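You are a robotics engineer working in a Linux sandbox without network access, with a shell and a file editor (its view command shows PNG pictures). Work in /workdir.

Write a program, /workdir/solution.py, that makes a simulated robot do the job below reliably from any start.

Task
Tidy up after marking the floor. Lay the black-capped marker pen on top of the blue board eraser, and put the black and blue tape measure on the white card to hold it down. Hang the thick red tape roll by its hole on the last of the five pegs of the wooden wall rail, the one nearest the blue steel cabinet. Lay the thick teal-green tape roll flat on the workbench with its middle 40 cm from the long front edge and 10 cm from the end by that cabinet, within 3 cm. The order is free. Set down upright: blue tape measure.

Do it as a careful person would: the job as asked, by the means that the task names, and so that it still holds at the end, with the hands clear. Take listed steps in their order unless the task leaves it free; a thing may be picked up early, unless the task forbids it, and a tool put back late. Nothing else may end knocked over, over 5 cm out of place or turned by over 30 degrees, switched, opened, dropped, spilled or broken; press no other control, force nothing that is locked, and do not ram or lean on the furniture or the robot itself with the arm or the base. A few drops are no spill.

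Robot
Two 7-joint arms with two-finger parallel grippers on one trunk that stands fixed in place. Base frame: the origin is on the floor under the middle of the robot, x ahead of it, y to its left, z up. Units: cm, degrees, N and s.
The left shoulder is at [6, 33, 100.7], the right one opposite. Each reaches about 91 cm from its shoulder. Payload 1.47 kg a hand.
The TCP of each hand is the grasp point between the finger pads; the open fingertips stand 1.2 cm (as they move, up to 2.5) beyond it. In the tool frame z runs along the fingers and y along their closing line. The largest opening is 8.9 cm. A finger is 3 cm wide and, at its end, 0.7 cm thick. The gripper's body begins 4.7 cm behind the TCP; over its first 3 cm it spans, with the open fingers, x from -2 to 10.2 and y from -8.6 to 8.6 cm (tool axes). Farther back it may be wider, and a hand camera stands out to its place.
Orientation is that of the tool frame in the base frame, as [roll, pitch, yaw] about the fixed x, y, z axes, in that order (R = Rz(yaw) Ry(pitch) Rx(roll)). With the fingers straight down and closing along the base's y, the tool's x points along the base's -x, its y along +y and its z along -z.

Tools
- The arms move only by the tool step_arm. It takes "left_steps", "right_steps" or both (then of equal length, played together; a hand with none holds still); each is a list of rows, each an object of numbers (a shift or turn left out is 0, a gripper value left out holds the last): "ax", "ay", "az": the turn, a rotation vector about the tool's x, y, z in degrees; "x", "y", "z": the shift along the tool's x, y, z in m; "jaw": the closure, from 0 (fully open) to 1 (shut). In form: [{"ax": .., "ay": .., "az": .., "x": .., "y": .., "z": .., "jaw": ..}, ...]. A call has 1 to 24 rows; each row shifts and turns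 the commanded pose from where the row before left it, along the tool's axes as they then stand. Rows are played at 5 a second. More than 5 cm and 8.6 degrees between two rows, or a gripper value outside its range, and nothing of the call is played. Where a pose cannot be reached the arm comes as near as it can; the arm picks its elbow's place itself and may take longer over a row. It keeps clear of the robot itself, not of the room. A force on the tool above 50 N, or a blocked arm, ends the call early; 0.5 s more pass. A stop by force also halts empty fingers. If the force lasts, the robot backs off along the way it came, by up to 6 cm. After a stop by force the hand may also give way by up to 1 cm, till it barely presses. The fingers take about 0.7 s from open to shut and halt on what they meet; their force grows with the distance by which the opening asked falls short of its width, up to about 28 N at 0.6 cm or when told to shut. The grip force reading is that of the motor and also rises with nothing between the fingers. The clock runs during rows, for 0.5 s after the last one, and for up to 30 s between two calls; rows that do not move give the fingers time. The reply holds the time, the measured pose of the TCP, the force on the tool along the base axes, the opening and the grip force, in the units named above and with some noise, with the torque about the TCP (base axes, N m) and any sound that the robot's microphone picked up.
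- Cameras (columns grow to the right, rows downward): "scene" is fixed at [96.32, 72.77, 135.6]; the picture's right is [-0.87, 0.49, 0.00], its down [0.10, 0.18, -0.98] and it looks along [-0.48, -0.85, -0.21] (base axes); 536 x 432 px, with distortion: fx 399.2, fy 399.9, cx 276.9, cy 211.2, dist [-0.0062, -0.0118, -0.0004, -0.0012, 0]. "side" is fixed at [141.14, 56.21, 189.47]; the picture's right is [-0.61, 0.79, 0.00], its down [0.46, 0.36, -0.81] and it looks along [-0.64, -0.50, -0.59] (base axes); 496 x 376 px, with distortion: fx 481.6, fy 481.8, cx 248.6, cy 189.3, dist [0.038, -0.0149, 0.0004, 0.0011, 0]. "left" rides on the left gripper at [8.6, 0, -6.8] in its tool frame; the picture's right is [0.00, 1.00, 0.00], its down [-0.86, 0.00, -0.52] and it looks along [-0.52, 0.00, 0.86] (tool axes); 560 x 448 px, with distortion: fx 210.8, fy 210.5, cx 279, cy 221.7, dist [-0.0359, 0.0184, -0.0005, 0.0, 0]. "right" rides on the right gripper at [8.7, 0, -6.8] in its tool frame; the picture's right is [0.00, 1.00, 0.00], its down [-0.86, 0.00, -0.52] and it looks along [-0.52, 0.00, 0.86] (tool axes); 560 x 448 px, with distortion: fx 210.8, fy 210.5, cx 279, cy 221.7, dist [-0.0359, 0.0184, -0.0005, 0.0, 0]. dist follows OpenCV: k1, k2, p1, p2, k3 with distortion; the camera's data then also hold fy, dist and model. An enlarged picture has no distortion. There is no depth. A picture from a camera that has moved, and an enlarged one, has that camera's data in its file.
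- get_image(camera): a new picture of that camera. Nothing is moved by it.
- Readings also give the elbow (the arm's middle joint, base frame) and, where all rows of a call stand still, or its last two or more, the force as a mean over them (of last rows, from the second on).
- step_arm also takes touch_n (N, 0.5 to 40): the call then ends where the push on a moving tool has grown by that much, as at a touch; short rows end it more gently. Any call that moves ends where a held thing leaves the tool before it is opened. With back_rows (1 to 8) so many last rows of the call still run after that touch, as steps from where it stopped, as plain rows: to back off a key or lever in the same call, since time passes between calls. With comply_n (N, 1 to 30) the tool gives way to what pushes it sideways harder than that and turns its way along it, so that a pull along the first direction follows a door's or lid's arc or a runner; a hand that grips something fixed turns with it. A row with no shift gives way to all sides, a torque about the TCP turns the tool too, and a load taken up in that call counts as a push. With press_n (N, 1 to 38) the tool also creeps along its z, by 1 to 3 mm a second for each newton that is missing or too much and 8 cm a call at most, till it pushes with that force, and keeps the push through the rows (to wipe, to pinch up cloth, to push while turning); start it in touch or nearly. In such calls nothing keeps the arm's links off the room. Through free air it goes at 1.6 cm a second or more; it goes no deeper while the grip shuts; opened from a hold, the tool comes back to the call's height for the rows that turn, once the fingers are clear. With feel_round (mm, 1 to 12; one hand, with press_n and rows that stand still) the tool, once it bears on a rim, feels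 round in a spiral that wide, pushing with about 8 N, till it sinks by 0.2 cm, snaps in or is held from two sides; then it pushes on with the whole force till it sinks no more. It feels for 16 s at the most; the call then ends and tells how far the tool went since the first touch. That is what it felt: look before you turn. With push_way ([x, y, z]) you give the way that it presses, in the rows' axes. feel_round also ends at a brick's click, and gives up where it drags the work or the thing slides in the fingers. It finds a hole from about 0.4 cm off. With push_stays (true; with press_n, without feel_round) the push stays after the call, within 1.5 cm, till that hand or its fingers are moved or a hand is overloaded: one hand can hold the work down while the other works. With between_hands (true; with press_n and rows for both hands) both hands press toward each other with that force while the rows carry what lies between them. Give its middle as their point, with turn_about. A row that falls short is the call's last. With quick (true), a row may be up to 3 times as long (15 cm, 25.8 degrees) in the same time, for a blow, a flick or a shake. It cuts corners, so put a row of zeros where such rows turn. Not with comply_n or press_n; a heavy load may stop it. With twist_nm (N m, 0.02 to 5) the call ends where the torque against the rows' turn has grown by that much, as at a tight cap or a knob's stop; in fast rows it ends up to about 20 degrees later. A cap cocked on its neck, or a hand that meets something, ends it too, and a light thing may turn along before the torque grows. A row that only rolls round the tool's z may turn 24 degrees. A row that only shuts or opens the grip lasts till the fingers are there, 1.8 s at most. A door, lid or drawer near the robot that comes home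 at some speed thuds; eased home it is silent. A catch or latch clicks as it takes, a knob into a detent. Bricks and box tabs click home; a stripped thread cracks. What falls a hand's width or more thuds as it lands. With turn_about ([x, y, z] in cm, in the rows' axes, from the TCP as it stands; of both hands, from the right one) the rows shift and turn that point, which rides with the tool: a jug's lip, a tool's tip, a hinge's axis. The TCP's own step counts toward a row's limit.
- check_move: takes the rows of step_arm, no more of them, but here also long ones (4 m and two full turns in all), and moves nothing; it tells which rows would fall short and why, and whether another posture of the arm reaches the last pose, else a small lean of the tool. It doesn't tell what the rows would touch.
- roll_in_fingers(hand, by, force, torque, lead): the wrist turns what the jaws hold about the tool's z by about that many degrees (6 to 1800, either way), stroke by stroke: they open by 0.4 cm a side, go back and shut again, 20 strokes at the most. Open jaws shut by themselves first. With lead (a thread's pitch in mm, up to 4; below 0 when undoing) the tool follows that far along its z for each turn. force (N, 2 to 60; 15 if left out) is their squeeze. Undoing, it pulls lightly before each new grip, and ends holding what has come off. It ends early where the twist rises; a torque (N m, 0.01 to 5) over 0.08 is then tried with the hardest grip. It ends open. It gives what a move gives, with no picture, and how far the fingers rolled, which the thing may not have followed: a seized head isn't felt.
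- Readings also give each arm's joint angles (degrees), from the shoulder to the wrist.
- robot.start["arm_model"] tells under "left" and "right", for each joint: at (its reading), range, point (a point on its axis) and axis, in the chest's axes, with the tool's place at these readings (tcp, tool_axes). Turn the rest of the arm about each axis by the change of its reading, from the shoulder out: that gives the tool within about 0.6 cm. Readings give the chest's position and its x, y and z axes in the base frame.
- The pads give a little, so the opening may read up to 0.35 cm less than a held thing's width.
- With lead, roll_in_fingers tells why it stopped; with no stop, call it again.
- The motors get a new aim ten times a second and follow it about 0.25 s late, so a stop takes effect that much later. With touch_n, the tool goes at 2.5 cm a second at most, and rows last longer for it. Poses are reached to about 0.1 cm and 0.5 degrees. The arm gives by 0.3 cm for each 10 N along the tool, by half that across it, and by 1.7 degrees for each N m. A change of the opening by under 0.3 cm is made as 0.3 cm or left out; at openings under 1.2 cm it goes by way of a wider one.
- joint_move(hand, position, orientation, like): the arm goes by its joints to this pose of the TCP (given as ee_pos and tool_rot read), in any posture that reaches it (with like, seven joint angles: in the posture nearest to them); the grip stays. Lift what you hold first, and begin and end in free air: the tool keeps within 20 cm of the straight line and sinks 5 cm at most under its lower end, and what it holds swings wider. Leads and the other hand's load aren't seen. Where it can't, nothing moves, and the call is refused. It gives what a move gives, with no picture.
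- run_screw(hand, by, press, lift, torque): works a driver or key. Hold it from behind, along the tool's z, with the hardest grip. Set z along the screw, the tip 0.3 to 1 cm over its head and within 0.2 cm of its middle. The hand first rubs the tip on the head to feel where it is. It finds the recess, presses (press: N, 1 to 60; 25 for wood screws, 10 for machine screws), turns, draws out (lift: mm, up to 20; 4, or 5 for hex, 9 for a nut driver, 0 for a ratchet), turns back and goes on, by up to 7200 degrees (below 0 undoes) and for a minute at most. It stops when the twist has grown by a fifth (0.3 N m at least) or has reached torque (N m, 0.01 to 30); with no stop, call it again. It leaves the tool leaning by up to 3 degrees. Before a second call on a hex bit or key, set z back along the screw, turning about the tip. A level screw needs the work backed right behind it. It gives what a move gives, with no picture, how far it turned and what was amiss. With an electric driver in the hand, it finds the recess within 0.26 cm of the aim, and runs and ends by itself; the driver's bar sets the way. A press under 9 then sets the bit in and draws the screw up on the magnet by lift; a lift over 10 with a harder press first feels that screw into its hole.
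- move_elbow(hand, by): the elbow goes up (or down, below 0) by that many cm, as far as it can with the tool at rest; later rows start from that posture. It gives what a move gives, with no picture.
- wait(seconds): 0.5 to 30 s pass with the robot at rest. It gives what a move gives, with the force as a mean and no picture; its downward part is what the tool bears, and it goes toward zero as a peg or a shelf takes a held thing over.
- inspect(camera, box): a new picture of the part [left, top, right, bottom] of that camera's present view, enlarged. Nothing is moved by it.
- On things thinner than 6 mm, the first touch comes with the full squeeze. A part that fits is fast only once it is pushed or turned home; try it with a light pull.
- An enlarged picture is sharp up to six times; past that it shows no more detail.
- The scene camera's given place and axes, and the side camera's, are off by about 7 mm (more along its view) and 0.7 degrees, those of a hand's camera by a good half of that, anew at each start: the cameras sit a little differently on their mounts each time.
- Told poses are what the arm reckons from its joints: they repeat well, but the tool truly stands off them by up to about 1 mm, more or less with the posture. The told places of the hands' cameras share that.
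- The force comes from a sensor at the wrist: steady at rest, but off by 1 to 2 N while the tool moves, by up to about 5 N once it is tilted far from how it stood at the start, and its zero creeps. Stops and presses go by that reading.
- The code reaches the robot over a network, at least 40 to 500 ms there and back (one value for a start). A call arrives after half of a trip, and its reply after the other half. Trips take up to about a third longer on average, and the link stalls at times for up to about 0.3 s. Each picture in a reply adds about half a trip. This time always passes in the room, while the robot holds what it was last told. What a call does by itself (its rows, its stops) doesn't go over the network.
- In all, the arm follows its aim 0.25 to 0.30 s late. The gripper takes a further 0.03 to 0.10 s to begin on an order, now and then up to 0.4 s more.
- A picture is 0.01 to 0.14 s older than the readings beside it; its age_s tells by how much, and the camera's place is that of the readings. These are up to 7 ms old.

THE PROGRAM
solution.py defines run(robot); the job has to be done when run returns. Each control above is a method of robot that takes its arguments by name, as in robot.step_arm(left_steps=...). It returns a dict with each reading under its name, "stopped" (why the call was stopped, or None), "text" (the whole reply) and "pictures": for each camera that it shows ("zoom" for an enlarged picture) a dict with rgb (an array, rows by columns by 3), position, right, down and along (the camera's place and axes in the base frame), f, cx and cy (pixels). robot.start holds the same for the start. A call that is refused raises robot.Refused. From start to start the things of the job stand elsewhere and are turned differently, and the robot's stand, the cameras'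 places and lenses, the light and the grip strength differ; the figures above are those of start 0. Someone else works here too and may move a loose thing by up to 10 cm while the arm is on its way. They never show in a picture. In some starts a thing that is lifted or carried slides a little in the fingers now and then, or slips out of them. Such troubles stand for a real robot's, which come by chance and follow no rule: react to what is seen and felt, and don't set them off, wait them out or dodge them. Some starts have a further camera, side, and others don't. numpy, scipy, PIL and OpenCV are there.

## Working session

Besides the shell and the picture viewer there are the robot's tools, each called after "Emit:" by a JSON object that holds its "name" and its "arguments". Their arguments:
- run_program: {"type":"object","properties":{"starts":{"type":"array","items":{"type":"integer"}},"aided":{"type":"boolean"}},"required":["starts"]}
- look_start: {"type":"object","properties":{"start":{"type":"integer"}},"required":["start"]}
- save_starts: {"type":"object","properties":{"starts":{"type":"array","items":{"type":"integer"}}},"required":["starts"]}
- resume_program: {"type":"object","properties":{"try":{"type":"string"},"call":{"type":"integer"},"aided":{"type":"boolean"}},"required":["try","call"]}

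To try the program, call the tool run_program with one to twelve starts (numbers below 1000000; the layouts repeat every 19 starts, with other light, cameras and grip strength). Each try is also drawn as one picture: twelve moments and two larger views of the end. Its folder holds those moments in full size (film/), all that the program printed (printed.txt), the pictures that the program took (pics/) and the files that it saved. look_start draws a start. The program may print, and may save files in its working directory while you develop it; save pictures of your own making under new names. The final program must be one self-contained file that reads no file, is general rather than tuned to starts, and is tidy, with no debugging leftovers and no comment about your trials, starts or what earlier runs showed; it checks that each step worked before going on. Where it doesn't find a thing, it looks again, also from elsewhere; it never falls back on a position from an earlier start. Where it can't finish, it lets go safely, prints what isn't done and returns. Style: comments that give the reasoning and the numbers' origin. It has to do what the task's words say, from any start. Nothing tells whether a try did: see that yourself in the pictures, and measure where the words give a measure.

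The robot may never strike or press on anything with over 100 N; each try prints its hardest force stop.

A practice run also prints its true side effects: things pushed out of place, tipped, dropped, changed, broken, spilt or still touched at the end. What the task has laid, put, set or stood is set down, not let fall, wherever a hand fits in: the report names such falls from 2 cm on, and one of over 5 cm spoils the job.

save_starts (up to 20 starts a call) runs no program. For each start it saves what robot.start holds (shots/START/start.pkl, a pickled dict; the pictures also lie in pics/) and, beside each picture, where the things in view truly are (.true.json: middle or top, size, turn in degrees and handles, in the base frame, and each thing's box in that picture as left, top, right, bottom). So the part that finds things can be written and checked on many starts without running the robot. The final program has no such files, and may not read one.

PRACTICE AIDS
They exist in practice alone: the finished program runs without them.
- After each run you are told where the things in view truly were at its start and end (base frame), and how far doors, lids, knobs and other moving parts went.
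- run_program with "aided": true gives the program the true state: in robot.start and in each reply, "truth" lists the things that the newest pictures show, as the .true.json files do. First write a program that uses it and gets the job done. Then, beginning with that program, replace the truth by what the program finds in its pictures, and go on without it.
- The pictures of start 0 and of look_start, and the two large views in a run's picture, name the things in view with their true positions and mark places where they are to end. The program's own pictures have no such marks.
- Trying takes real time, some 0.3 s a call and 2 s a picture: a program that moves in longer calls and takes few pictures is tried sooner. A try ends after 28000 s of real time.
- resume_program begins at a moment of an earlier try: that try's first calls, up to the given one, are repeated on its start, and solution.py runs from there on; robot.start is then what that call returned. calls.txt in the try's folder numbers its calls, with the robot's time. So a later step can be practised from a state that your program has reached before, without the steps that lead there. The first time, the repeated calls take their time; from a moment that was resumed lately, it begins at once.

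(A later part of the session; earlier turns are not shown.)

```bash
cd /workdir; cat > summ.py <<'E'
import pickle,json,glob,numpy as np
for s in range(19):
    d=pickle.load(open(f'shots/{s}/start.pkl','rb'))
    th={}
    print('==',s,'L',d['left_ee_pos'],d['left_tool_rot'],'R',d['right_ee_pos'],d['right_tool_rot'],'chest',d['chest position'],list(d['pictures']))
    print('  J',d['left_joint angles'],d['right_joint angles'])
    for c,p in d['pictures'].items(): print('   ',c,p['position'],p['along'],p['f'],p['rgb'].shape)
    seen=[]
    for f in glob.glob(f'shots/{s}/pics/*.true.json'):
        for t in json.load(open(f))['things']:
            t.pop('box',None)
            if t not in seen: seen.append(t)
    for t in sorted(seen,key=lambda t:t['name']): print('  ',t['name'],t.get('centre',t.get('top')),t['size'],t['yaw'],t.get('tilt'))
E
python3 summ.py
```

```text
== 0 L [32.69, 33.0, 122.95] [-180.0, 0.0, -180.0] R [27.16, -17.0, 137.62] [-180.0, 0.1, 180.0] chest [-0.01, -0.0, 100.71] ['scene', 'right', 'left', 'side']
  J [74.7, -45.7, -31.7, 98.2, -25.8, 120.2, -142.3] [41.2, -0.4, -4.0, 36.5, -0.1, 143.9, -142.8]
    scene [ 96.32  72.77 135.6 ] [-0.48   -0.8519 -0.2096] 399.2 (432, 536, 3)
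    right [ 18.44 -16.95 144.55] [ 0.5184 -0.0017 -0.8551] 210.8 (448, 560, 3)
    left [ 24.16  32.86 129.67] [ 0.5178 -0.0016 -0.8555] 210.8 (448, 560, 3)
    side [141.14  56.21 189.47] [-0.6415 -0.4957 -0.5855] 481.6 (376, 496, 3)
   board eraser [46.4, -5.2, 91.5] [5.2, 12.2, 3.0] 135.0 0
   fifth tape peg [89.4, -32.9, 130.6] [0.8, 11.0] -135.0 None
   floor tape roll [72.6, -16.8, 92.5] [11.6, 11.6, 5.0] -172.0 0
   floor tape roll [49.3, 11.4, 92.5] [11.0, 11.0, 5.0] 128.0 0
   index card [69.0, 4.9, 90.1] [12.7, 7.6, 0.2] -106.0 0
   marker pen [38.2, 1.7, 90.9] [13.5, 2.0, 1.8] 46.0 0
   tape measure [56.1, -22.0, 93.3] [7.2, 3.2, 6.7] 176.0 1
   workbench top [143.2, 44.2, 90.0] [49.4, 221.0] 135.0 None
== 1 L [32.71, 33.01, 122.96] [180.0, 0.0, -179.9] R [27.82, -15.91, 137.6] [-179.9, 0.1, -179.9] chest [-0.0, 0.01, 100.7] ['scene', 'right', 'left', 'side']
  J [58.3, -39.5, -27.9, 99.2, -19.3, 115.5, -152.4] [39.9, 4.5, -2.1, 29.1, 0.0, 146.2, -142.2]
    scene [133.72  27.79 155.46] [-0.7983 -0.4168 -0.4348] 390.9 (432, 536, 3)
    right [ 19.11 -15.86 144.56] [ 5.188e-01 -1.000e-04 -8.549e-01] 210.8 (448, 560, 3)
    left [ 24.17  32.87 129.69] [ 0.5167  0.0012 -0.8561] 210.8 (448, 560, 3)
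    side [ 63.91  65.55 175.11] [-0.1198 -0.7979 -0.5908] 375.8 (376, 496, 3)
   board eraser [49.8, -14.4, 91.5] [5.2, 12.2, 3.0] -173.0 0
   fifth tape peg [89.4, -32.9, 130.6] [0.8, 11.0] -135.0 None
   floor tape roll [68.2, -20.1, 92.5] [11.6, 11.6, 5.0] 122.0 0
   floor tape roll [55.3, 13.4, 92.5] [11.0, 11.0, 5.0] 26.0 0
   index card [71.1, 4.1, 90.1] [12.7, 7.6, 0.2] 104.0 0
   marker pen [41.7, 4.1, 90.9] [13.5, 2.0, 1.8] -141.0 0
   tape measure [59.6, -9.0, 93.3] [7.2, 3.2, 6.7] 110.0 1
== 2 L [22.07, 23.25, 137.68] [-179.9, 0.1, -180.0] R [32.69, -32.99, 122.94] [180.0, 0.0, -180.0] chest [0.01, -0.0, 100.69] ['scene', 'right', 'left', 'side']
  J [60.7, -17.3, -14.0, 52.9, -7.0, 143.6, -138.4] [60.4, -40.2, -28.5, 99.1, -20.0, 116.0, -151.2]
    scene [ 33.97 110.54 143.67] [ 0.2068 -0.9171 -0.3408] 364.7 (432, 536, 3)
    right [ 24.02 -32.96 129.89] [ 5.167e-01  3.000e-04 -8.561e-01] 210.8 (448, 560, 3)
    left [ 13.52  23.13 144.42] [ 5.179e-01 -4.000e-04 -8.555e-01] 210.8 (448, 560, 3)
    side [ 67.39 -55.27 191.24] [-0.1749  0.686  -0.7062] 375.9 (376, 496, 3)
   board eraser [34.5, 30.2, 91.5] [5.2, 12.2, 3.0] -6.0 0
   fifth tape peg [86.5, 40.0, 130.6] [0.8, 11.0] -90.0 None
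   floor tape roll [63.3, 32.6, 92.5] [11.6, 11.6, 5.0] 61.0 0
   floor tape roll [27.8, 45.1, 92.5] [11.0, 11.0, 5.0] 13.0 0
   index card [45.7, 53.6, 90.1] [12.7, 7.6, 0.2] 128.0 0
   marker pen [26.4, 25.0, 90.9] [13.5, 2.0, 1.8] -101.0 0
   tape measure [46.7, 34.0, 93.3] [7.2, 3.2, 6.7] 117.0 1
   workbench top [70.0, 132.5, 90.0] [49.4, 221.0] -180.0 None
== 3 L [43.37, 33.0, 122.93] [-180.0, 0.0, 180.0] R [32.68, -32.97, 122.97] [180.0, 0.0, -179.9] chest [0.01, -0.0, 100.71] ['scene', 'right', 'left', 'side']
  J [106.4, -46.2, -49.7, 81.1, -42.0, 124.6, -140.0] [-61.7, -40.7, 28.9, 99.0, 20.6, 116.3, 150.4]
    scene [ 97.03  67.14 136.98] [-0.4748 -0.8486 -0.2332] 410.6 (432, 536, 3)
    right [ 23.99 -32.97 129.9 ] [ 5.174e-01  8.000e-04 -8.557e-01] 210.8 (448, 560, 3)
    left [ 34.85  32.86 129.69] [ 5.167e-01  7.000e-04 -8.561e-01] 210.8 (448, 560, 3)
    side [ 89.79  78.64 201.43] [-0.2302 -0.699  -0.6771] 496.6 (376, 496, 3)
   board eraser [52.0, 1.2, 91.5] [5.2, 12.2, 3.0] 16.0 0
   fifth tape peg [89.4, -32.9, 130.6] [0.8, 11.0] -135.0 None
   floor tape roll [70.1, -14.7, 92.5] [11.6, 11.6, 5.0] 176.0 0
   floor tape roll [55.8, 19.7, 92.5] [11.0, 11.0, 5.0] 57.0 0
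   index card [69.6, 5.8, 90.1] [12.7, 7.6, 0.2] -50.0 0
   lid [51.6, -70.0, 108.3] [6.0, 6.0, 1.6] 135.0 0
   marker pen [36.5, 2.4, 90.9] [13.5, 2.0, 1.8] -130.0 0
   rubber stamp [44.5, -37.5, 93.8] [6.2, 3.2, 7.7] -135.0 0
   tape measure [50.4, -14.2, 93.3] [7.2, 3.2, 6.7] -160.0 1
   workbench top [143.2, 44.2, 90.0] [49.4, 221.0] 135.0 None
== 4 L [32.7, 33.04, 122.92] [180.0, 0.0, -179.9] R [26.44, -18.09, 137.61] [-180.0, 0.0, 180.0] chest [-0.01, 0.0, 100.7] ['scene', 'right', 'left', 'side']
  J [74.7, -45.6, -31.8, 98.2, -25.8, 120.2, -142.3] [43.6, -4.0, -6.3, 41.0, -0.7, 142.9, -143.3]
    scene [132.    32.99 135.98] [-0.8469 -0.4937 -0.1976] 376.0 (432, 536, 3)
    right [ 17.71 -18.06 144.54] [ 0.5175  0.0017 -0.8558] 210.8 (448, 560, 3)
    left [ 24.18  32.88 129.69] [ 0.5163  0.002  -0.8564] 210.8 (448, 560, 3)
    side [ 65.9   66.31 168.98] [-0.181  -0.8404 -0.5108] 402.7 (376, 496, 3)
   board eraser [44.8, -16.3, 91.5] [5.2, 12.2, 3.0] -136.0 0
   fifth tape peg [85.9, -36.4, 130.6] [0.8, 11.0] -135.0 None
   floor tape roll [58.4, -28.6, 92.5] [11.6, 11.6, 5.0] -78.0 0
   floor tape roll [43.8, 6.2, 92.5] [11.0, 11.0, 5.0] 141.0 0
   index card [73.4, -16.4, 90.1] [12.7, 7.6, 0.2] -120.0 0
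   marker pen [32.5, -5.3, 90.9] [13.5, 2.0, 1.8] -54.0 0
   tape measure [56.0, -11.3, 93.3] [7.2, 3.2, 6.7] -77.0 1
   workbench top [139.7, 40.7, 90.0] [49.4, 221.0] 135.0 None
== 5 L [32.74, 33.0, 122.91] [-180.0, 0.0, -180.0] R [25.4, -19.48, 137.63] [-180.0, 0.1, -179.9] chest [0.0, 0.01, 100.7] ['scene', 'right', 'left', 'side']
  J [-60.1, -40.0, 28.5, 99.1, 19.9, 115.9, 151.5] [65.5, -8.6, -21.3, 45.3, -5.3, 142.5, -139.8]
    scene [ 80.38  73.79 149.07] [-0.3433 -0.8836 -0.3185] 439.9 (432, 536, 3)
    right [ 16.69 -19.48 144.55] [ 0.5197 -0.0009 -0.8543] 210.8 (448, 560, 3)
    left [ 24.21  32.82 129.67] [ 0.5179 -0.0013 -0.8554] 210.8 (448, 560, 3)
    side [110.88  18.14 188.57] [-0.5618 -0.3041 -0.7694] 344.8 (376, 496, 3)
   board eraser [47.4, -10.7, 91.5] [5.2, 12.2, 3.0] 35.0 0
   fifth tape peg [85.9, -36.4, 130.6] [0.8, 11.0] -135.0 None
   floor tape roll [63.4, -26.8, 92.5] [11.6, 11.6, 5.0] -8.0 0
   floor tape roll [52.0, 9.1, 92.5] [11.0, 11.0, 5.0] -129.0 0
   index card [78.8, -6.3, 90.1] [12.7, 7.6, 0.2] -25.0 0
   marker pen [39.2, 2.8, 90.9] [13.5, 2.0, 1.8] -27.0 0
   tape measure [69.1, -12.2, 93.3] [7.2, 3.2, 6.7] -21.0 1
   workbench top [139.7, 40.7, 90.0] [49.4, 221.0] 135.0 None
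== 6 L [32.69, 33.03, 122.98] [-180.0, 0.0, 180.0] R [28.08, -15.49, 137.48] [179.9, 0.0, -180.0] chest [0.01, -0.02, 100.7] ['scene', 'right', 'left', 'side']
  J [-63.8, -41.4, 29.4, 98.9, 21.4, 116.9, 149.2] [33.4, 5.8, 6.8, 27.7, -1.1, 146.5, -140.8]
    scene [ 48.49  84.67 138.1 ] [-0.0196 -0.9743 -0.2244] 476.4 (432, 536, 3)
    right [ 19.38 -15.45 144.44] [ 0.5161  0.0013 -0.8565] 210.8 (448, 560, 3)
    left [ 24.15  32.88 129.73] [ 5.169e-01  2.000e-04 -8.561e-01] 210.8 (448, 560, 3)
    side [ 81.3   63.65 225.82] [-0.1895 -0.5368 -0.8221] 501.3 (376, 496, 3)
   board eraser [46.4, -5.2, 91.5] [5.2, 12.2, 3.0] 135.0 0
   fifth tape peg [89.4, -32.9, 130.6] [0.8, 11.0] -135.0 None
   floor tape roll [60.0, -23.5, 92.5] [11.6, 11.6, 5.0] -5.0 0
   floor tape roll [52.3, 8.3, 92.5] [11.0, 11.0, 5.0] 133.0 0
   index card [73.8, 9.1, 90.1] [12.7, 7.6, 0.2] 109.0 0
   marker pen [35.7, 0.6, 90.9] [13.5, 2.0, 1.8] 80.0 0
   tape measure [73.1, -9.7, 93.3] [7.2, 3.2, 6.7] -89.0 1
   workbench top [143.2, 44.2, 90.0] [49.4, 221.0] 135.0 None
== 7 L [32.7, 33.05, 122.94] [180.0, 0.0, -179.9] R [26.55, -17.89, 137.61] [-180.0, 0.0, -180.0] chest [-0.01, 0.01, 100.71] ['scene', 'right', 'left', 'side']
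  J [58.3, -39.5, -27.9, 99.2, -19.2, 115.6, -152.4] [43.0, -3.4, -5.7, 40.3, -0.6, 143.1, -143.2]
    scene [ 94.1   67.15 148.36] [-0.4814 -0.8115 -0.3314] 401.0 (432, 536, 3)
    right [ 17.85 -17.86 144.57] [ 0.517   0.0011 -0.8561] 210.8 (448, 560, 3)
    left [ 24.18  32.89 129.68] [ 0.5165  0.0019 -0.8563] 210.8 (448, 560, 3)
    side [107.98  13.11 192.11] [-0.5641 -0.2703 -0.7802] 347.7 (376, 496, 3)
   board eraser [43.1, 1.5, 91.5] [5.2, 12.2, 3.0] -122.0 0
   fifth tape peg [85.9, -36.4, 130.6] [0.8, 11.0] -135.0 None
   floor tape roll [65.8, -21.4, 92.5] [11.6, 11.6, 5.0] -67.0 0
   floor tape roll [53.0, 11.7, 92.5] [11.0, 11.0, 5.0] 60.0 0
   index card [63.6, 0.8, 90.1] [12.7, 7.6, 0.2] 81.0 0
   marker pen [35.4, -0.1, 90.9] [13.5, 2.0, 1.8] 132.0 0
   tape measure [52.8, -27.3, 93.3] [7.2, 3.2, 6.7] -137.0 1
   workbench top [139.7, 40.7, 90.0] [49.4, 221.0] 135.0 None
== 8 L [32.7, 33.02, 122.97] [-180.0, 0.0, -180.0] R [27.64, -16.18, 137.62] [179.9, 0.0, -179.9] chest [-0.01, 0.0, 100.7] ['scene', 'right', 'left', 'side']
  J [58.3, -39.5, -27.9, 99.2, -19.3, 115.5, -152.4] [27.0, 2.9, 12.4, 31.8, -1.0, 145.3, -141.5]
    scene [ 79.4   81.26 142.38] [-0.2852 -0.9205 -0.2673] 445.0 (432, 536, 3)
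    right [ 18.96 -16.19 144.57] [ 5.166e-01  8.000e-04 -8.562e-01] 210.8 (448, 560, 3)
    left [ 24.16  32.88 129.69] [ 5.172e-01 -5.000e-04 -8.558e-01] 210.8 (448, 560, 3)
    side [111.73   8.61 197.65] [-0.5136 -0.2103 -0.8319] 358.0 (376, 496, 3)
   board eraser [51.0, -19.4, 91.5] [5.2, 12.2, 3.0] 47.0 0
   fifth tape peg [93.0, -36.4, 130.6] [0.8, 11.0] -135.0 None
   floor tape roll [67.5, -23.4, 92.5] [11.6, 11.6, 5.0] -124.0 0
   floor tape roll [60.5, 3.1, 92.5] [11.0, 11.0, 5.0] 97.0 0
   index card [80.0, 2.8, 90.1] [12.7, 7.6, 0.2] -114.0 0
   marker pen [44.8, 5.4, 90.9] [13.5, 2.0, 1.8] -134.0 0
   tape measure [57.1, -14.3, 93.3] [7.2, 3.2, 6.7] 127.0 1
   workbench top [146.7, 40.7, 90.0] [49.4, 221.0] 135.0 None
== 9 L [18.32, 26.31, 137.69] [-179.9, 0.1, 180.0] R [32.67, -33.0, 122.94] [179.9, 0.0, -179.8] chest [0.01, -0.0, 100.7] ['scene', 'right', 'left', 'side']
  J [46.0, -23.4, -5.9, 57.4, -4.0, 145.7, -142.7] [60.5, -40.3, -28.5, 99.2, -20.0, 116.0, -151.3]
    scene [ 49.1  112.79 139.13] [ 0.0556 -0.9605 -0.2728] 380.6 (432, 536, 3)
    right [ 23.98 -33.02 129.88] [ 0.5168  0.0037 -0.8561] 210.8 (448, 560, 3)
    left [  9.73  26.19 144.41] [ 0.5185 -0.0011 -0.8551] 210.8 (448, 560, 3)
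    side [ 11.3   81.23 186.81] [ 0.4259 -0.5854 -0.6899] 430.9 (376, 496, 3)
   board eraser [38.8, 22.8, 91.5] [5.2, 12.2, 3.0] 2.0 0
   fifth tape peg [86.5, 35.0, 130.6] [0.8, 11.0] -90.0 None
   floor tape roll [61.5, 27.5, 92.5] [11.6, 11.6, 5.0] 150.0 0
   floor tape roll [40.3, 40.0, 92.5] [11.0, 11.0, 5.0] 156.0 0
   index card [62.5, 50.6, 90.1] [12.7, 7.6, 0.2] -156.0 0
   marker pen [25.8, 21.6, 90.9] [13.5, 2.0, 1.8] -134.0 0
   tape measure [51.1, 40.6, 93.3] [7.2, 3.2, 6.7] 99.0 1
   workbench top [70.0, 127.5, 90.0] [49.4, 221.0] -180.0 None
== 10 L [32.74, 32.95, 122.92] [180.0, -0.1, 180.0] R [25.94, -18.64, 137.6] [180.0, 0.1, -179.8] chest [-0.01, 0.01, 100.7] ['scene', 'right', 'left', 'side']
  J [-60.0, -40.0, 28.5, 99.1, 19.9, 115.9, 151.6] [64.8, -6.5, -22.1, 43.3, -4.1, 142.5, -140.6]
    scene [128.15  47.38 147.41] [-0.7208 -0.6023 -0.3432] 371.4 (432, 536, 3)
    right [ 17.23 -18.66 144.55] [ 0.5173  0.0029 -0.8558] 210.8 (448, 560, 3)
    left [ 24.19  32.8  129.67] [ 0.514   0.0016 -0.8577] 210.8 (448, 560, 3)
    side [107.78  17.72 196.23] [-0.4924 -0.3052 -0.8151] 337.8 (376, 496, 3)
   board eraser [54.0, -7.8, 91.5] [5.2, 12.2, 3.0] -50.0 0
   fifth tape peg [93.0, -36.4, 130.6] [0.8, 11.0] -135.0 None
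   floor tape roll [72.1, -24.0, 92.5] [11.6, 11.6, 5.0] -151.0 0
   floor tape roll [60.3, 10.4, 92.5] [11.0, 11.0, 5.0] -133.0 0
   index card [74.5, 4.4, 90.1] [12.7, 7.6, 0.2] -6.0 0
   marker pen [43.0, -7.4, 90.9] [13.5, 2.0, 1.8] 46.0 0
   tape measure [51.3, -19.8, 93.3] [7.2, 3.2, 6.7] -43.0 1
   workbench top [146.7, 40.7, 90.0] [49.4, 221.0] 135.0 None
== 11 L [43.34, 33.02, 123.04] [-179.8, 0.1, 179.9] R [25.65, -19.18, 137.62] [-179.9, 0.1, 180.0] chest [-0.0, 0.01, 100.7] ['scene', 'right', 'left', 'side']
  J [116.8, -54.5, -44.2, 79.3, -50.7, 132.6, -132.6] [65.2, -7.6, -21.7, 44.3, -4.8, 142.6, -140.2]
    scene [ 69.6   77.33 147.62] [-0.1324 -0.9282 -0.3477] 416.5 (432, 536, 3)
    right [ 16.96 -19.12 144.56] [ 5.182e-01 -6.000e-04 -8.553e-01] 210.8 (448, 560, 3)
    left [ 34.8   32.92 129.77] [ 0.5186 -0.0042 -0.855 ] 210.8 (448, 560, 3)
    side [143.39  50.89 195.04] [-0.6205 -0.4457 -0.6453] 464.8 (376, 496, 3)
   board eraser [51.8, -11.8, 91.5] [5.2, 12.2, 3.0] 132.0 0
   fifth tape peg [89.4, -32.9, 130.6] [0.8, 11.0] -135.0 None
   floor tape roll [74.2, -14.6, 92.5] [11.6, 11.6, 5.0] -134.0 0
   floor tape roll [52.8, 14.3, 92.5] [11.0, 11.0, 5.0] 25.0 0
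   index card [79.5, 11.5, 90.1] [12.7, 7.6, 0.2] -112.0 0
   marker pen [42.9, -0.7, 90.9] [13.5, 2.0, 1.8] 49.0 0
   tape measure [58.4, -16.9, 93.3] [7.2, 3.2, 6.7] -59.0 1
   workbench top [143.2, 44.2, 90.0] [49.4, 221.0] 135.0 None
== 12 L [17.89, 26.56, 137.61] [180.0, 0.0, 180.0] R [32.72, -32.99, 122.95] [180.0, 0.0, 180.0] chest [0.0, -0.02, 100.68] ['scene', 'right', 'left', 'side']
  J [53.8, -24.3, -8.0, 57.6, -5.9, 146.4, -138.5] [60.4, -40.2, -28.5, 99.1, -20.0, 116.0, -151.3]
    scene [ 77.93 100.   148.81] [-0.2178 -0.8902 -0.4001] 356.5 (432, 536, 3)
    right [ 24.   -32.97 129.9 ] [ 5.184e-01 -3.000e-04 -8.552e-01] 210.8 (448, 560, 3)
    left [  9.36  26.41 144.37] [ 5.17e-01  5.00e-04 -8.56e-01] 210.8 (448, 560, 3)
    side [ 17.86  91.4  168.02] [ 0.4411 -0.685  -0.5799] 342.2 (376, 496, 3)
   board eraser [38.1, 27.8, 91.5] [5.2, 12.2, 3.0] -107.0 0
   fifth tape peg [86.5, 40.0, 130.6] [0.8, 11.0] -90.0 None
   floor tape roll [61.3, 30.2, 92.5] [11.6, 11.6, 5.0] 176.0 0
   floor tape roll [31.4, 44.4, 92.5] [11.0, 11.0, 5.0] -162.0 0
   index card [57.6, 45.2, 90.1] [12.7, 7.6, 0.2] -37.0 0
   marker pen [25.0, 27.3, 90.9] [13.5, 2.0, 1.8] -70.0 0
   tape measure [49.9, 32.0, 93.3] [7.2, 3.2, 6.7] -9.0 1
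   workbench top [70.0, 132.5, 90.0] [49.4, 221.0] -180.0 None
== 13 L [21.34, 23.75, 137.59] [-180.0, 0.0, 179.9] R [32.74, -32.99, 122.9] [179.9, -0.2, 179.8] chest [0.01, 0.02, 100.68] ['scene', 'right', 'left', 'side']
  J [55.0, -18.5, -10.7, 54.3, -5.8, 143.7, -139.9] [60.3, -40.0, -28.7, 99.1, -19.9, 116.0, -151.1]
    scene [ 23.12 116.52 139.16] [ 0.2544 -0.9215 -0.2934] 381.4 (432, 536, 3)
    right [ 24.06 -32.93 129.85] [ 5.140e-01  3.000e-04 -8.578e-01] 210.8 (448, 560, 3)
    left [ 12.79  23.64 144.36] [ 5.172e-01  6.000e-04 -8.559e-01] 210.8 (448, 560, 3)
    side [ 68.51  95.17 186.35] [-0.105  -0.6263 -0.7725] 350.8 (376, 496, 3)
   board eraser [43.1, 25.4, 91.5] [5.2, 12.2, 3.0] 99.0 0
   fifth tape peg [86.5, 35.0, 130.6] [0.8, 11.0] -90.0 None
   floor tape roll [60.2, 30.4, 92.5] [11.6, 11.6, 5.0] 0.0 0
   floor tape roll [52.4, 46.7, 92.5] [11.0, 11.0, 5.0] 116.0 0
   index card [46.6, 61.2, 90.1] [12.7, 7.6, 0.2] -38.0 0
   marker pen [25.2, 22.6, 90.9] [13.5, 2.0, 1.8] 162.0 0
   tape measure [65.3, 18.3, 93.3] [7.2, 3.2, 6.7] 42.0 1
   workbench top [70.0, 127.5, 90.0] [49.4, 221.0] -180.0 None
== 14 L [32.71, 32.99, 122.94] [-180.0, 0.0, 180.0] R [26.55, -18.01, 137.58] [-179.9, 0.0, 179.9] chest [0.0, 0.02, 100.7] ['scene', 'right', 'left', 'side']
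  J [74.8, -45.6, -31.8, 98.1, -25.8, 120.2, -142.3] [43.0, -3.6, -5.8, 40.7, -0.7, 143.0, -143.2]
    scene [162.45  58.31 146.37] [-0.8079 -0.5415 -0.2323] 518.6 (432, 536, 3)
    right [ 17.86 -17.94 144.53] [ 0.5176 -0.0025 -0.8557] 210.8 (448, 560, 3)
    left [ 24.16  32.85 129.67] [ 5.171e-01 -7.000e-04 -8.559e-01] 210.8 (448, 560, 3)
    side [ 22.22 -78.16 180.95] [ 0.4203  0.6744 -0.607 ] 388.4 (376, 496, 3)
   board eraser [49.9, -8.7, 91.5] [5.2, 12.2, 3.0] 135.0 0
   fifth tape peg [93.0, -36.4, 130.6] [0.8, 11.0] -135.0 None
   floor tape roll [68.3, -23.6, 92.5] [11.6, 11.6, 5.0] 134.0 0
   floor tape roll [55.4, 9.8, 92.5] [11.0, 11.0, 5.0] 85.0 0
   index card [79.6, -10.5, 90.1] [12.7, 7.6, 0.2] -9.0 0
   marker pen [42.6, -5.4, 90.9] [13.5, 2.0, 1.8] 44.0 0
   tape measure [57.8, -18.2, 93.3] [7.2, 3.2, 6.7] 69.0 1
   workbench top [146.7, 40.7, 90.0] [49.4, 221.0] 135.0 None
== 15 L [32.71, 32.99, 122.97] [179.9, -0.1, 179.9] R [26.12, -18.64, 137.61] [180.0, 0.0, 179.9] chest [0.01, -0.01, 100.71] ['scene', 'right', 'left', 'side']
  J [-62.4, -40.8, 29.2, 98.9, 20.7, 116.6, 150.0] [39.2, -5.4, -2.9, 42.7, -0.4, 142.6, -143.9]
    scene [107.08  63.94 140.09] [-0.5677 -0.7802 -0.2628] 364.2 (432, 536, 3)
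    right [ 17.41 -18.59 144.55] [ 5.179e-01 -5.000e-04 -8.555e-01] 210.8 (448, 560, 3)
    left [ 24.17  32.84 129.72] [ 5.154e-01  8.000e-04 -8.570e-01] 210.8 (448, 560, 3)
    side [ 54.89  44.99 193.99] [-0.0193 -0.6181 -0.7859] 403.9 (376, 496, 3)
   board eraser [47.2, -13.3, 91.5] [5.2, 12.2, 3.0] 49.0 0
   fifth tape peg [93.0, -36.4, 130.6] [0.8, 11.0] -135.0 None
   floor tape roll [67.2, -24.7, 92.5] [11.6, 11.6, 5.0] -45.0 0
   floor tape roll [55.2, 9.2, 92.5] [11.0, 11.0, 5.0] -89.0 0
   index card [70.7, -6.8, 90.1] [12.7, 7.6, 0.2] 109.0 0
   marker pen [39.5, -1.7, 90.9] [13.5, 2.0, 1.8] -160.0 0
   tape measure [80.6, -22.5, 93.3] [7.2, 3.2, 6.7] -99.0 1
== 16 L [22.14, 23.16, 137.6] [179.9, 0.0, 180.0] R [32.73, -33.04, 122.94] [-180.0, 0.0, 179.9] chest [0.01, -0.01, 100.69] ['scene', 'right', 'left', 'side']
  J [65.0, -17.5, -15.9, 53.0, -8.1, 143.8, -136.7] [60.4, -40.2, -28.5, 99.1, -20.1, 116.0, -151.2]
    scene [ 24.74 105.62 138.74] [ 0.3388 -0.9024 -0.2662] 392.3 (432, 536, 3)
    right [ 24.07 -32.98 129.88] [ 0.5173 -0.0013 -0.8558] 210.8 (448, 560, 3)
    left [ 13.59  23.01 144.36] [ 0.5174  0.0022 -0.8557] 210.8 (448, 560, 3)
    side [ 73.71  68.99 195.22] [-0.2016 -0.5141 -0.8337] 338.2 (376, 496, 3)
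   board eraser [36.5, 24.1, 91.5] [5.2, 12.2, 3.0] -180.0 0
   fifth tape peg [86.5, 35.0, 130.6] [0.8, 11.0] -90.0 None
   floor tape roll [61.5, 35.1, 92.5] [11.6, 11.6, 5.0] -16.0 0
   floor tape roll [44.7, 52.9, 92.5] [11.0, 11.0, 5.0] 177.0 0
   index card [45.8, 34.1, 90.1] [12.7, 7.6, 0.2] -164.0 0
   marker pen [22.7, 26.7, 90.9] [13.5, 2.0, 1.8] 66.0 0
   tape measure [55.6, 21.9, 93.3] [7.2, 3.2, 6.7] -172.0 1
   workbench top [70.0, 127.5, 90.0] [49.4, 221.0] -180.0 None
== 17 L [22.25, 23.07, 137.66] [-180.0, 0.0, -180.0] R [32.69, -33.0, 122.93] [-180.0, 0.0, 180.0] chest [0.0, 0.02, 100.69] ['scene', 'right', 'left', 'side']
  J [56.1, -16.6, -12.1, 52.7, -5.8, 143.4, -140.1] [60.4, -40.2, -28.5, 99.1, -20.0, 116.0, -151.2]
    scene [ -2.81  93.29 152.12] [ 0.6063 -0.6843 -0.4051] 399.6 (432, 536, 3)
    right [ 24.01 -32.94 129.89] [ 5.175e-01  4.000e-04 -8.556e-01] 210.8 (448, 560, 3)
    left [ 13.71  22.92 144.4 ] [ 0.5181  0.0013 -0.8553] 210.8 (448, 560, 3)
    side [ 54.91 -48.1  201.8 ] [-0.0793  0.7322 -0.6764] 465.6 (376, 496, 3)
   board eraser [36.5, 34.1, 91.5] [5.2, 12.2, 3.0] -180.0 0
   fifth tape peg [86.5, 45.0, 130.6] [0.8, 11.0] -90.0 None
   floor tape roll [61.6, 33.0, 92.5] [11.6, 11.6, 5.0] -151.0 0
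   floor tape roll [27.9, 47.3, 92.5] [11.0, 11.0, 5.0] -3.0 0
   index card [44.3, 51.9, 90.1] [12.7, 7.6, 0.2] 174.0 0
   marker pen [22.8, 30.6, 90.9] [13.5, 2.0, 1.8] 111.0 0
   tape measure [45.4, 29.7, 93.3] [7.2, 3.2, 6.7] -111.0 1
   workbench top [70.0, 137.5, 90.0] [49.4, 221.0] -180.0 None
== 18 L [32.67, 32.96, 122.93] [-179.9, -0.1, 179.9] R [32.7, -33.03, 122.94] [180.0, 0.0, -180.0] chest [0.01, 0.02, 100.7] ['scene', 'right', 'left', 'side']
  J [-66.0, -42.2, 30.0, 98.8, 22.3, 117.5, 147.7] [-61.6, -40.6, 28.9, 99.1, 20.5, 116.3, 150.5]
    scene [ 87.91  74.31 135.5 ] [-0.3947 -0.8966 -0.2008] 392.2 (432, 536, 3)
    right [ 24.03 -32.99 129.88] [ 0.5175  0.0015 -0.8557] 210.8 (448, 560, 3)
    left [ 24.12  32.86 129.69] [ 0.5166 -0.0014 -0.8562] 210.8 (448, 560, 3)
    side [123.22  20.9  174.31] [-0.6817 -0.3428 -0.6463] 340.0 (376, 496, 3)
   board eraser [51.4, -8.3, 91.5] [5.2, 12.2, 3.0] 80.0 0
   fifth tape peg [93.0, -29.3, 130.6] [0.8, 11.0] -135.0 None
   floor tape roll [71.1, -18.2, 92.5] [11.6, 11.6, 5.0] 177.0 0
   floor tape roll [58.9, 15.8, 92.5] [11.0, 11.0, 5.0] 41.0 0
   index card [68.7, 2.8, 90.1] [12.7, 7.6, 0.2] 35.0 0
   lid [55.2, -66.5, 108.3] [6.0, 6.0, 1.6] 135.0 0
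   marker pen [40.9, 5.8, 90.9] [13.5, 2.0, 1.8] -61.0 0
   rubber stamp [48.1, -33.9, 93.8] [6.2, 3.2, 7.7] -135.0 0
   tape measure [77.8, -8.9, 93.3] [7.2, 3.2, 6.7] -41.0 1
```

```bash
cd /workdir; mkdir -p v; cat > sheet.py <<'E'
import pickle,sys,cv2,numpy as np
def sheet(starts,name):
    rows=[]
    for s in starts:
        d=pickle.load(open(f'shots/{s}/start.pkl','rb'))
        r=[]
        for c in ['scene','side','left','right']:
            im=np.zeros((448,560,3),np.uint8)
            if c in d['pictures']:
                a=d['pictures'][c]['rgb']; im[:a.shape[0],:a.shape[1]]=a
            cv2.putText(im,f'{s} {c}',(5,20),0,0.7,(255,255,0),2)
            r.append(im)
        rows.append(np.hstack(r))
    cv2.imwrite(name,np.vstack(rows)[:,:,::-1])
for i in range(0,19,3): sheet(range(i,min(i+3,19)),f'v/s{i}.png')
E
python3 sheet.py
```

```text
(no output)
```

View /workdir/v/s0.png

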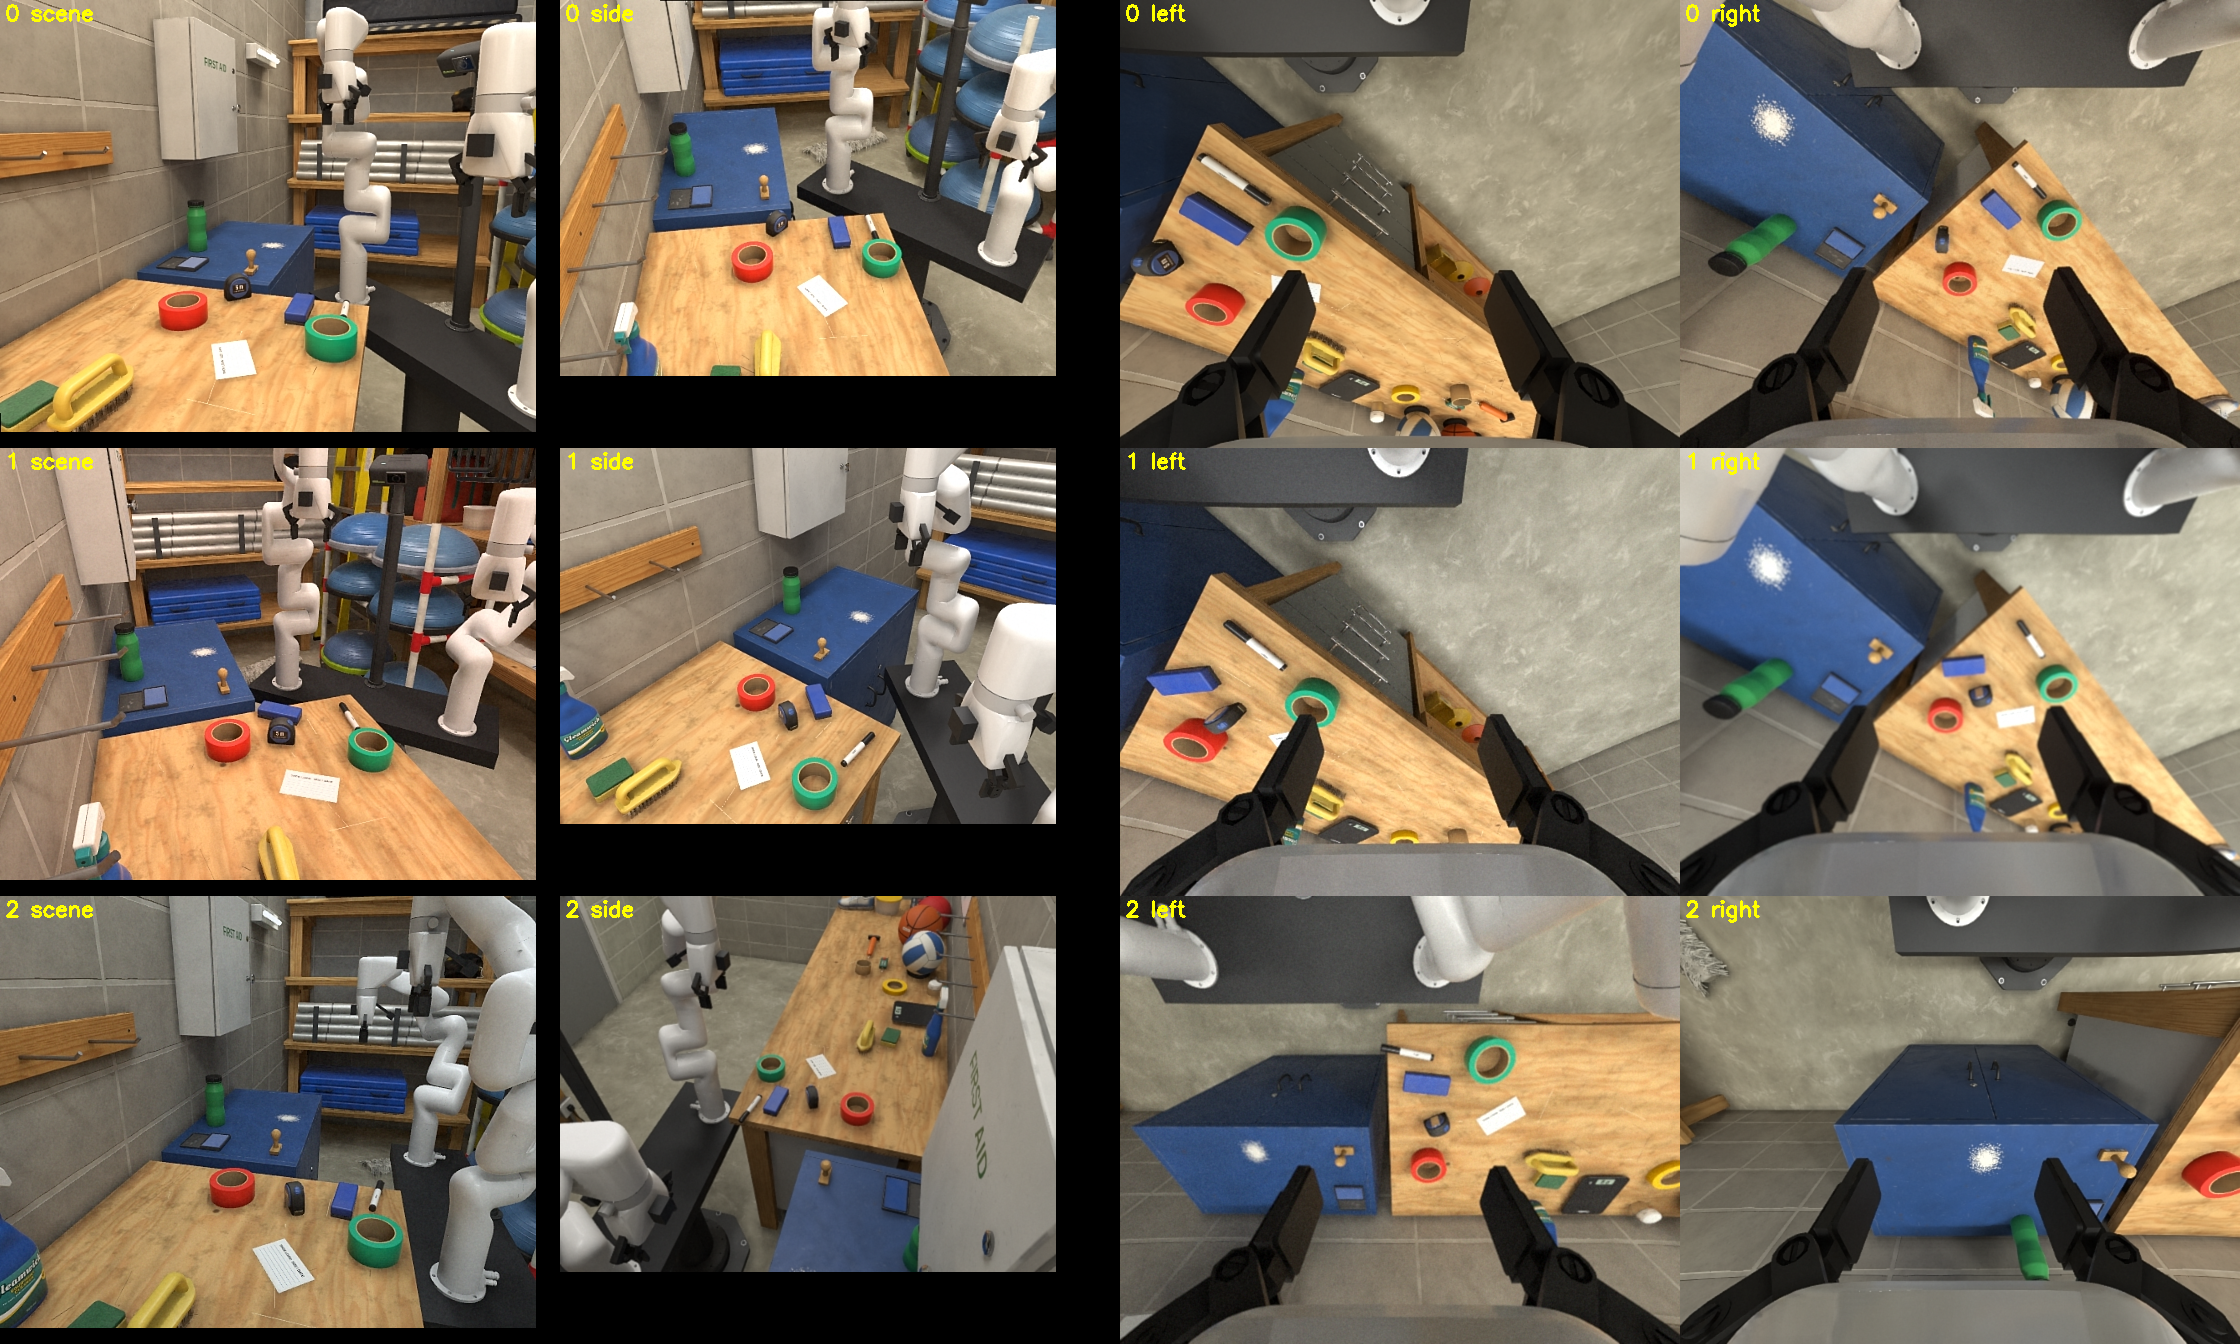

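View /workdir/v/s3.png

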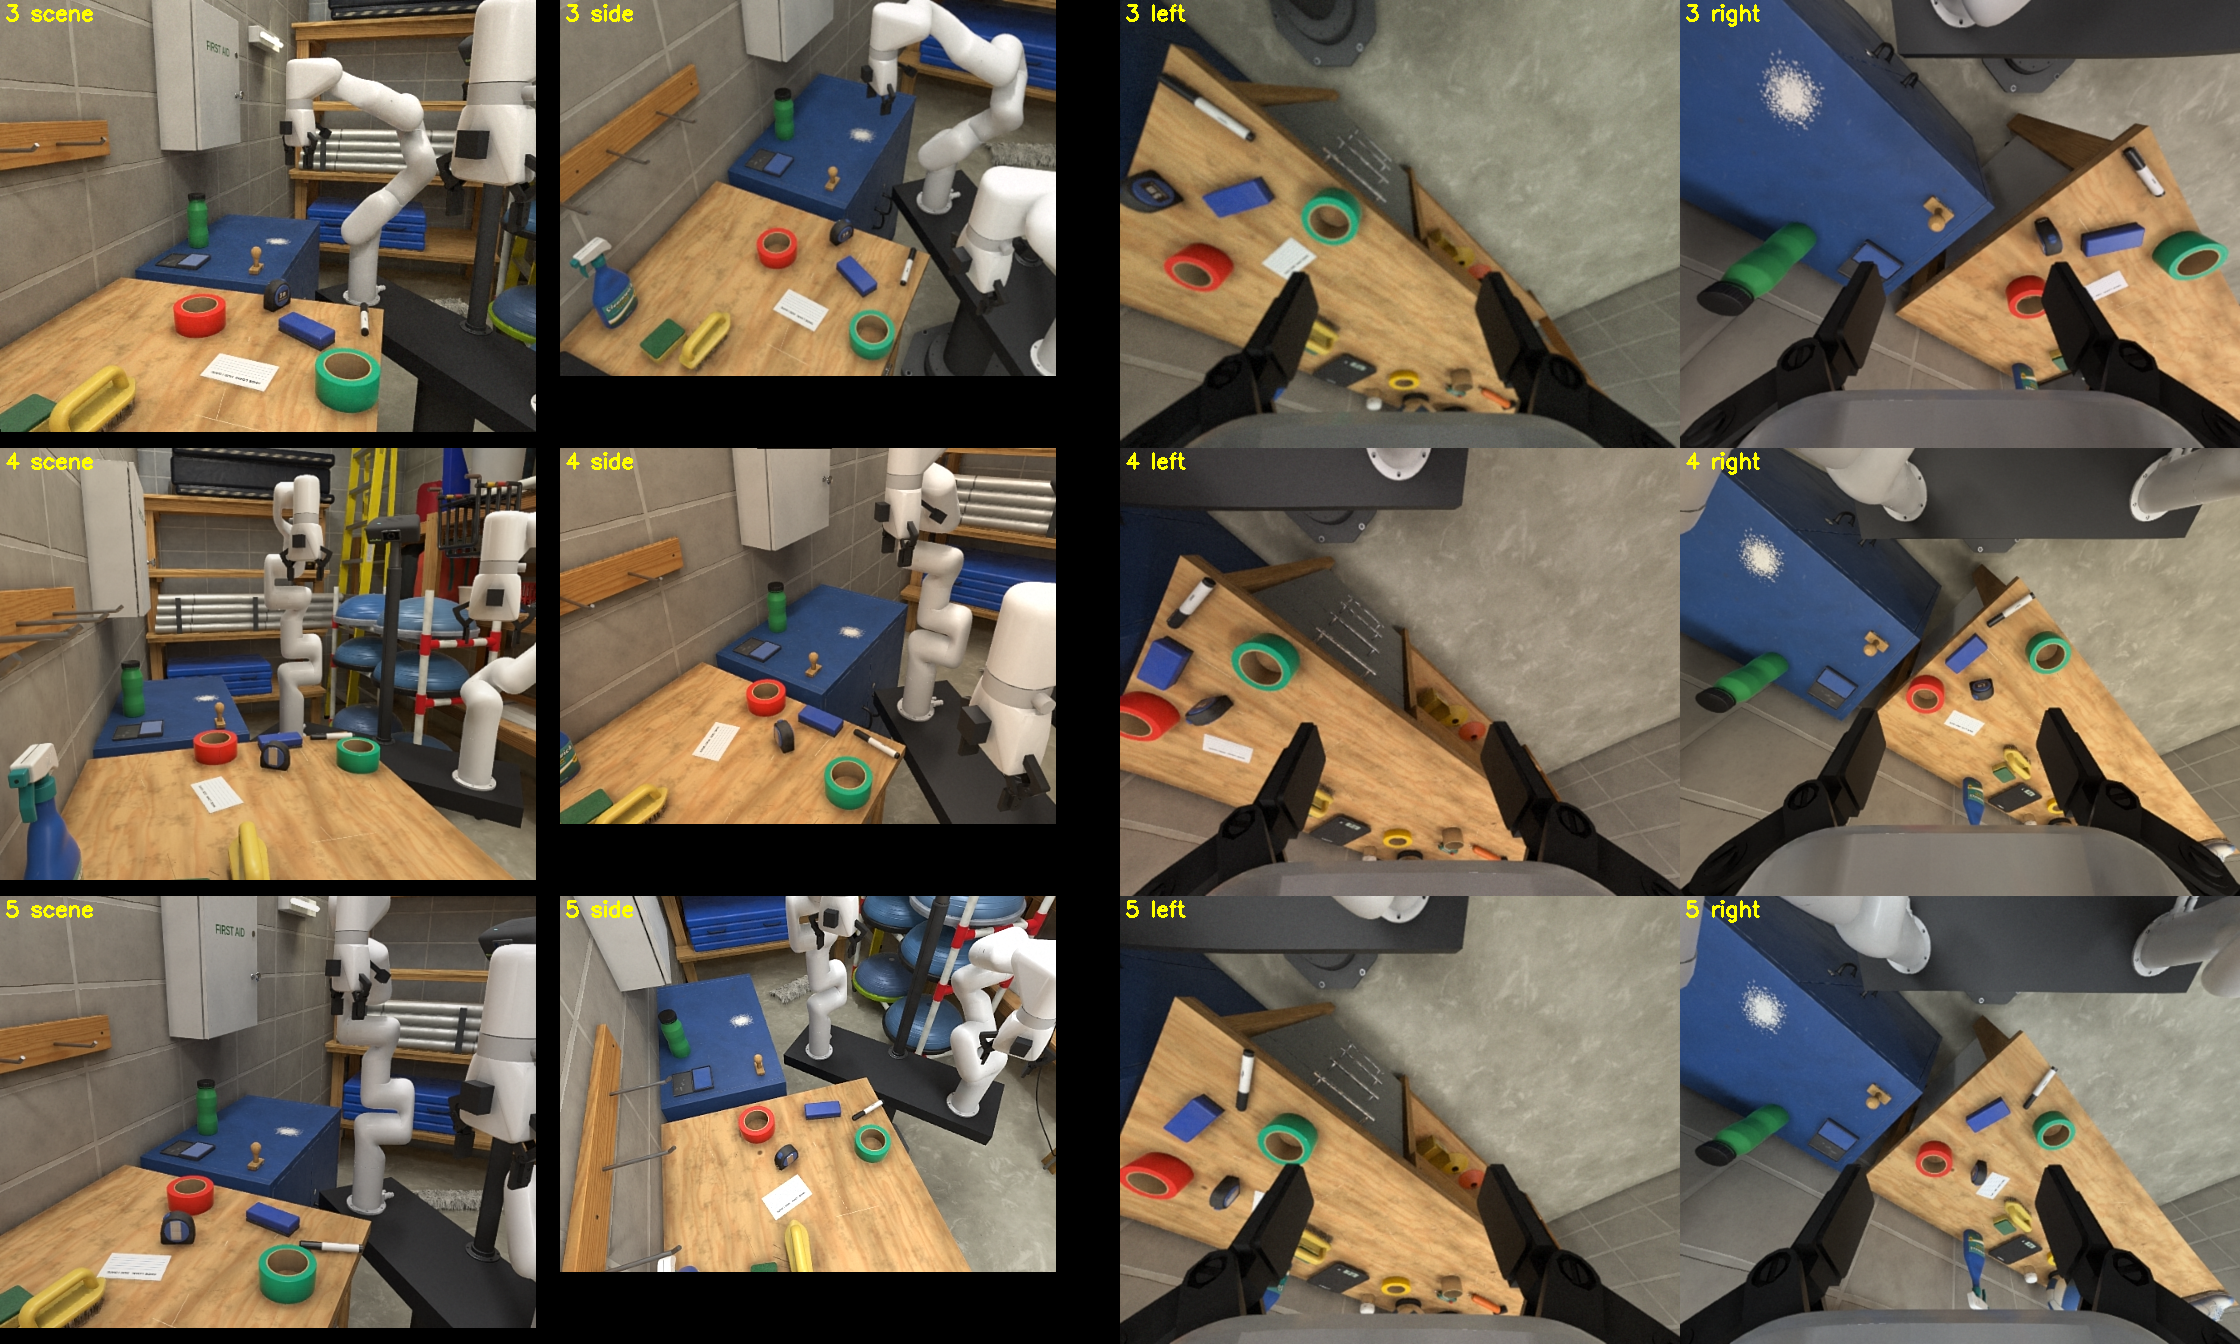

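```bash
cd /workdir; cat > sheet2.py <<'E'
import pickle,sys,cv2,numpy as np
ims=[]
for s in range(6,19):
    d=pickle.load(open(f'shots/{s}/start.pkl','rb'))
    c='left' if d['left_ee_pos'][2]>130 else 'right'
    im=d['pictures'][c]['rgb'].copy()
    cv2.putText(im,f'{s} {c}',(5,20),0,0.7,(255,255,0),2)
    ims.append(im[:400])
ims=ims[:12]
cv2.imwrite('v/h.png',np.vstack([np.hstack(ims[i:i+4]) for i in range(0,12,4)])[:,:,::-1])
ims=[]
for s,c,b in [(1,'scene',(0,100,180,320)),(1,'side',(0,40,180,260)),(5,'side',(0,140,180,360)),(3,'side',(0,40,180,260))]:
    d=pickle.load(open(f'shots/{s}/start.pkl','rb'))
    im=d['pictures'][c]['rgb'][b[1]:b[3],b[0]:b[2]]
    ims.append(cv2.resize(im,None,fx=2.5,fy=2.5,interpolation=cv2.INTER_CUBIC))
cv2.imwrite('v/p.png',np.hstack(ims)[:,:,::-1])
E
python3 sheet2.py
```

```text
(no output)
```

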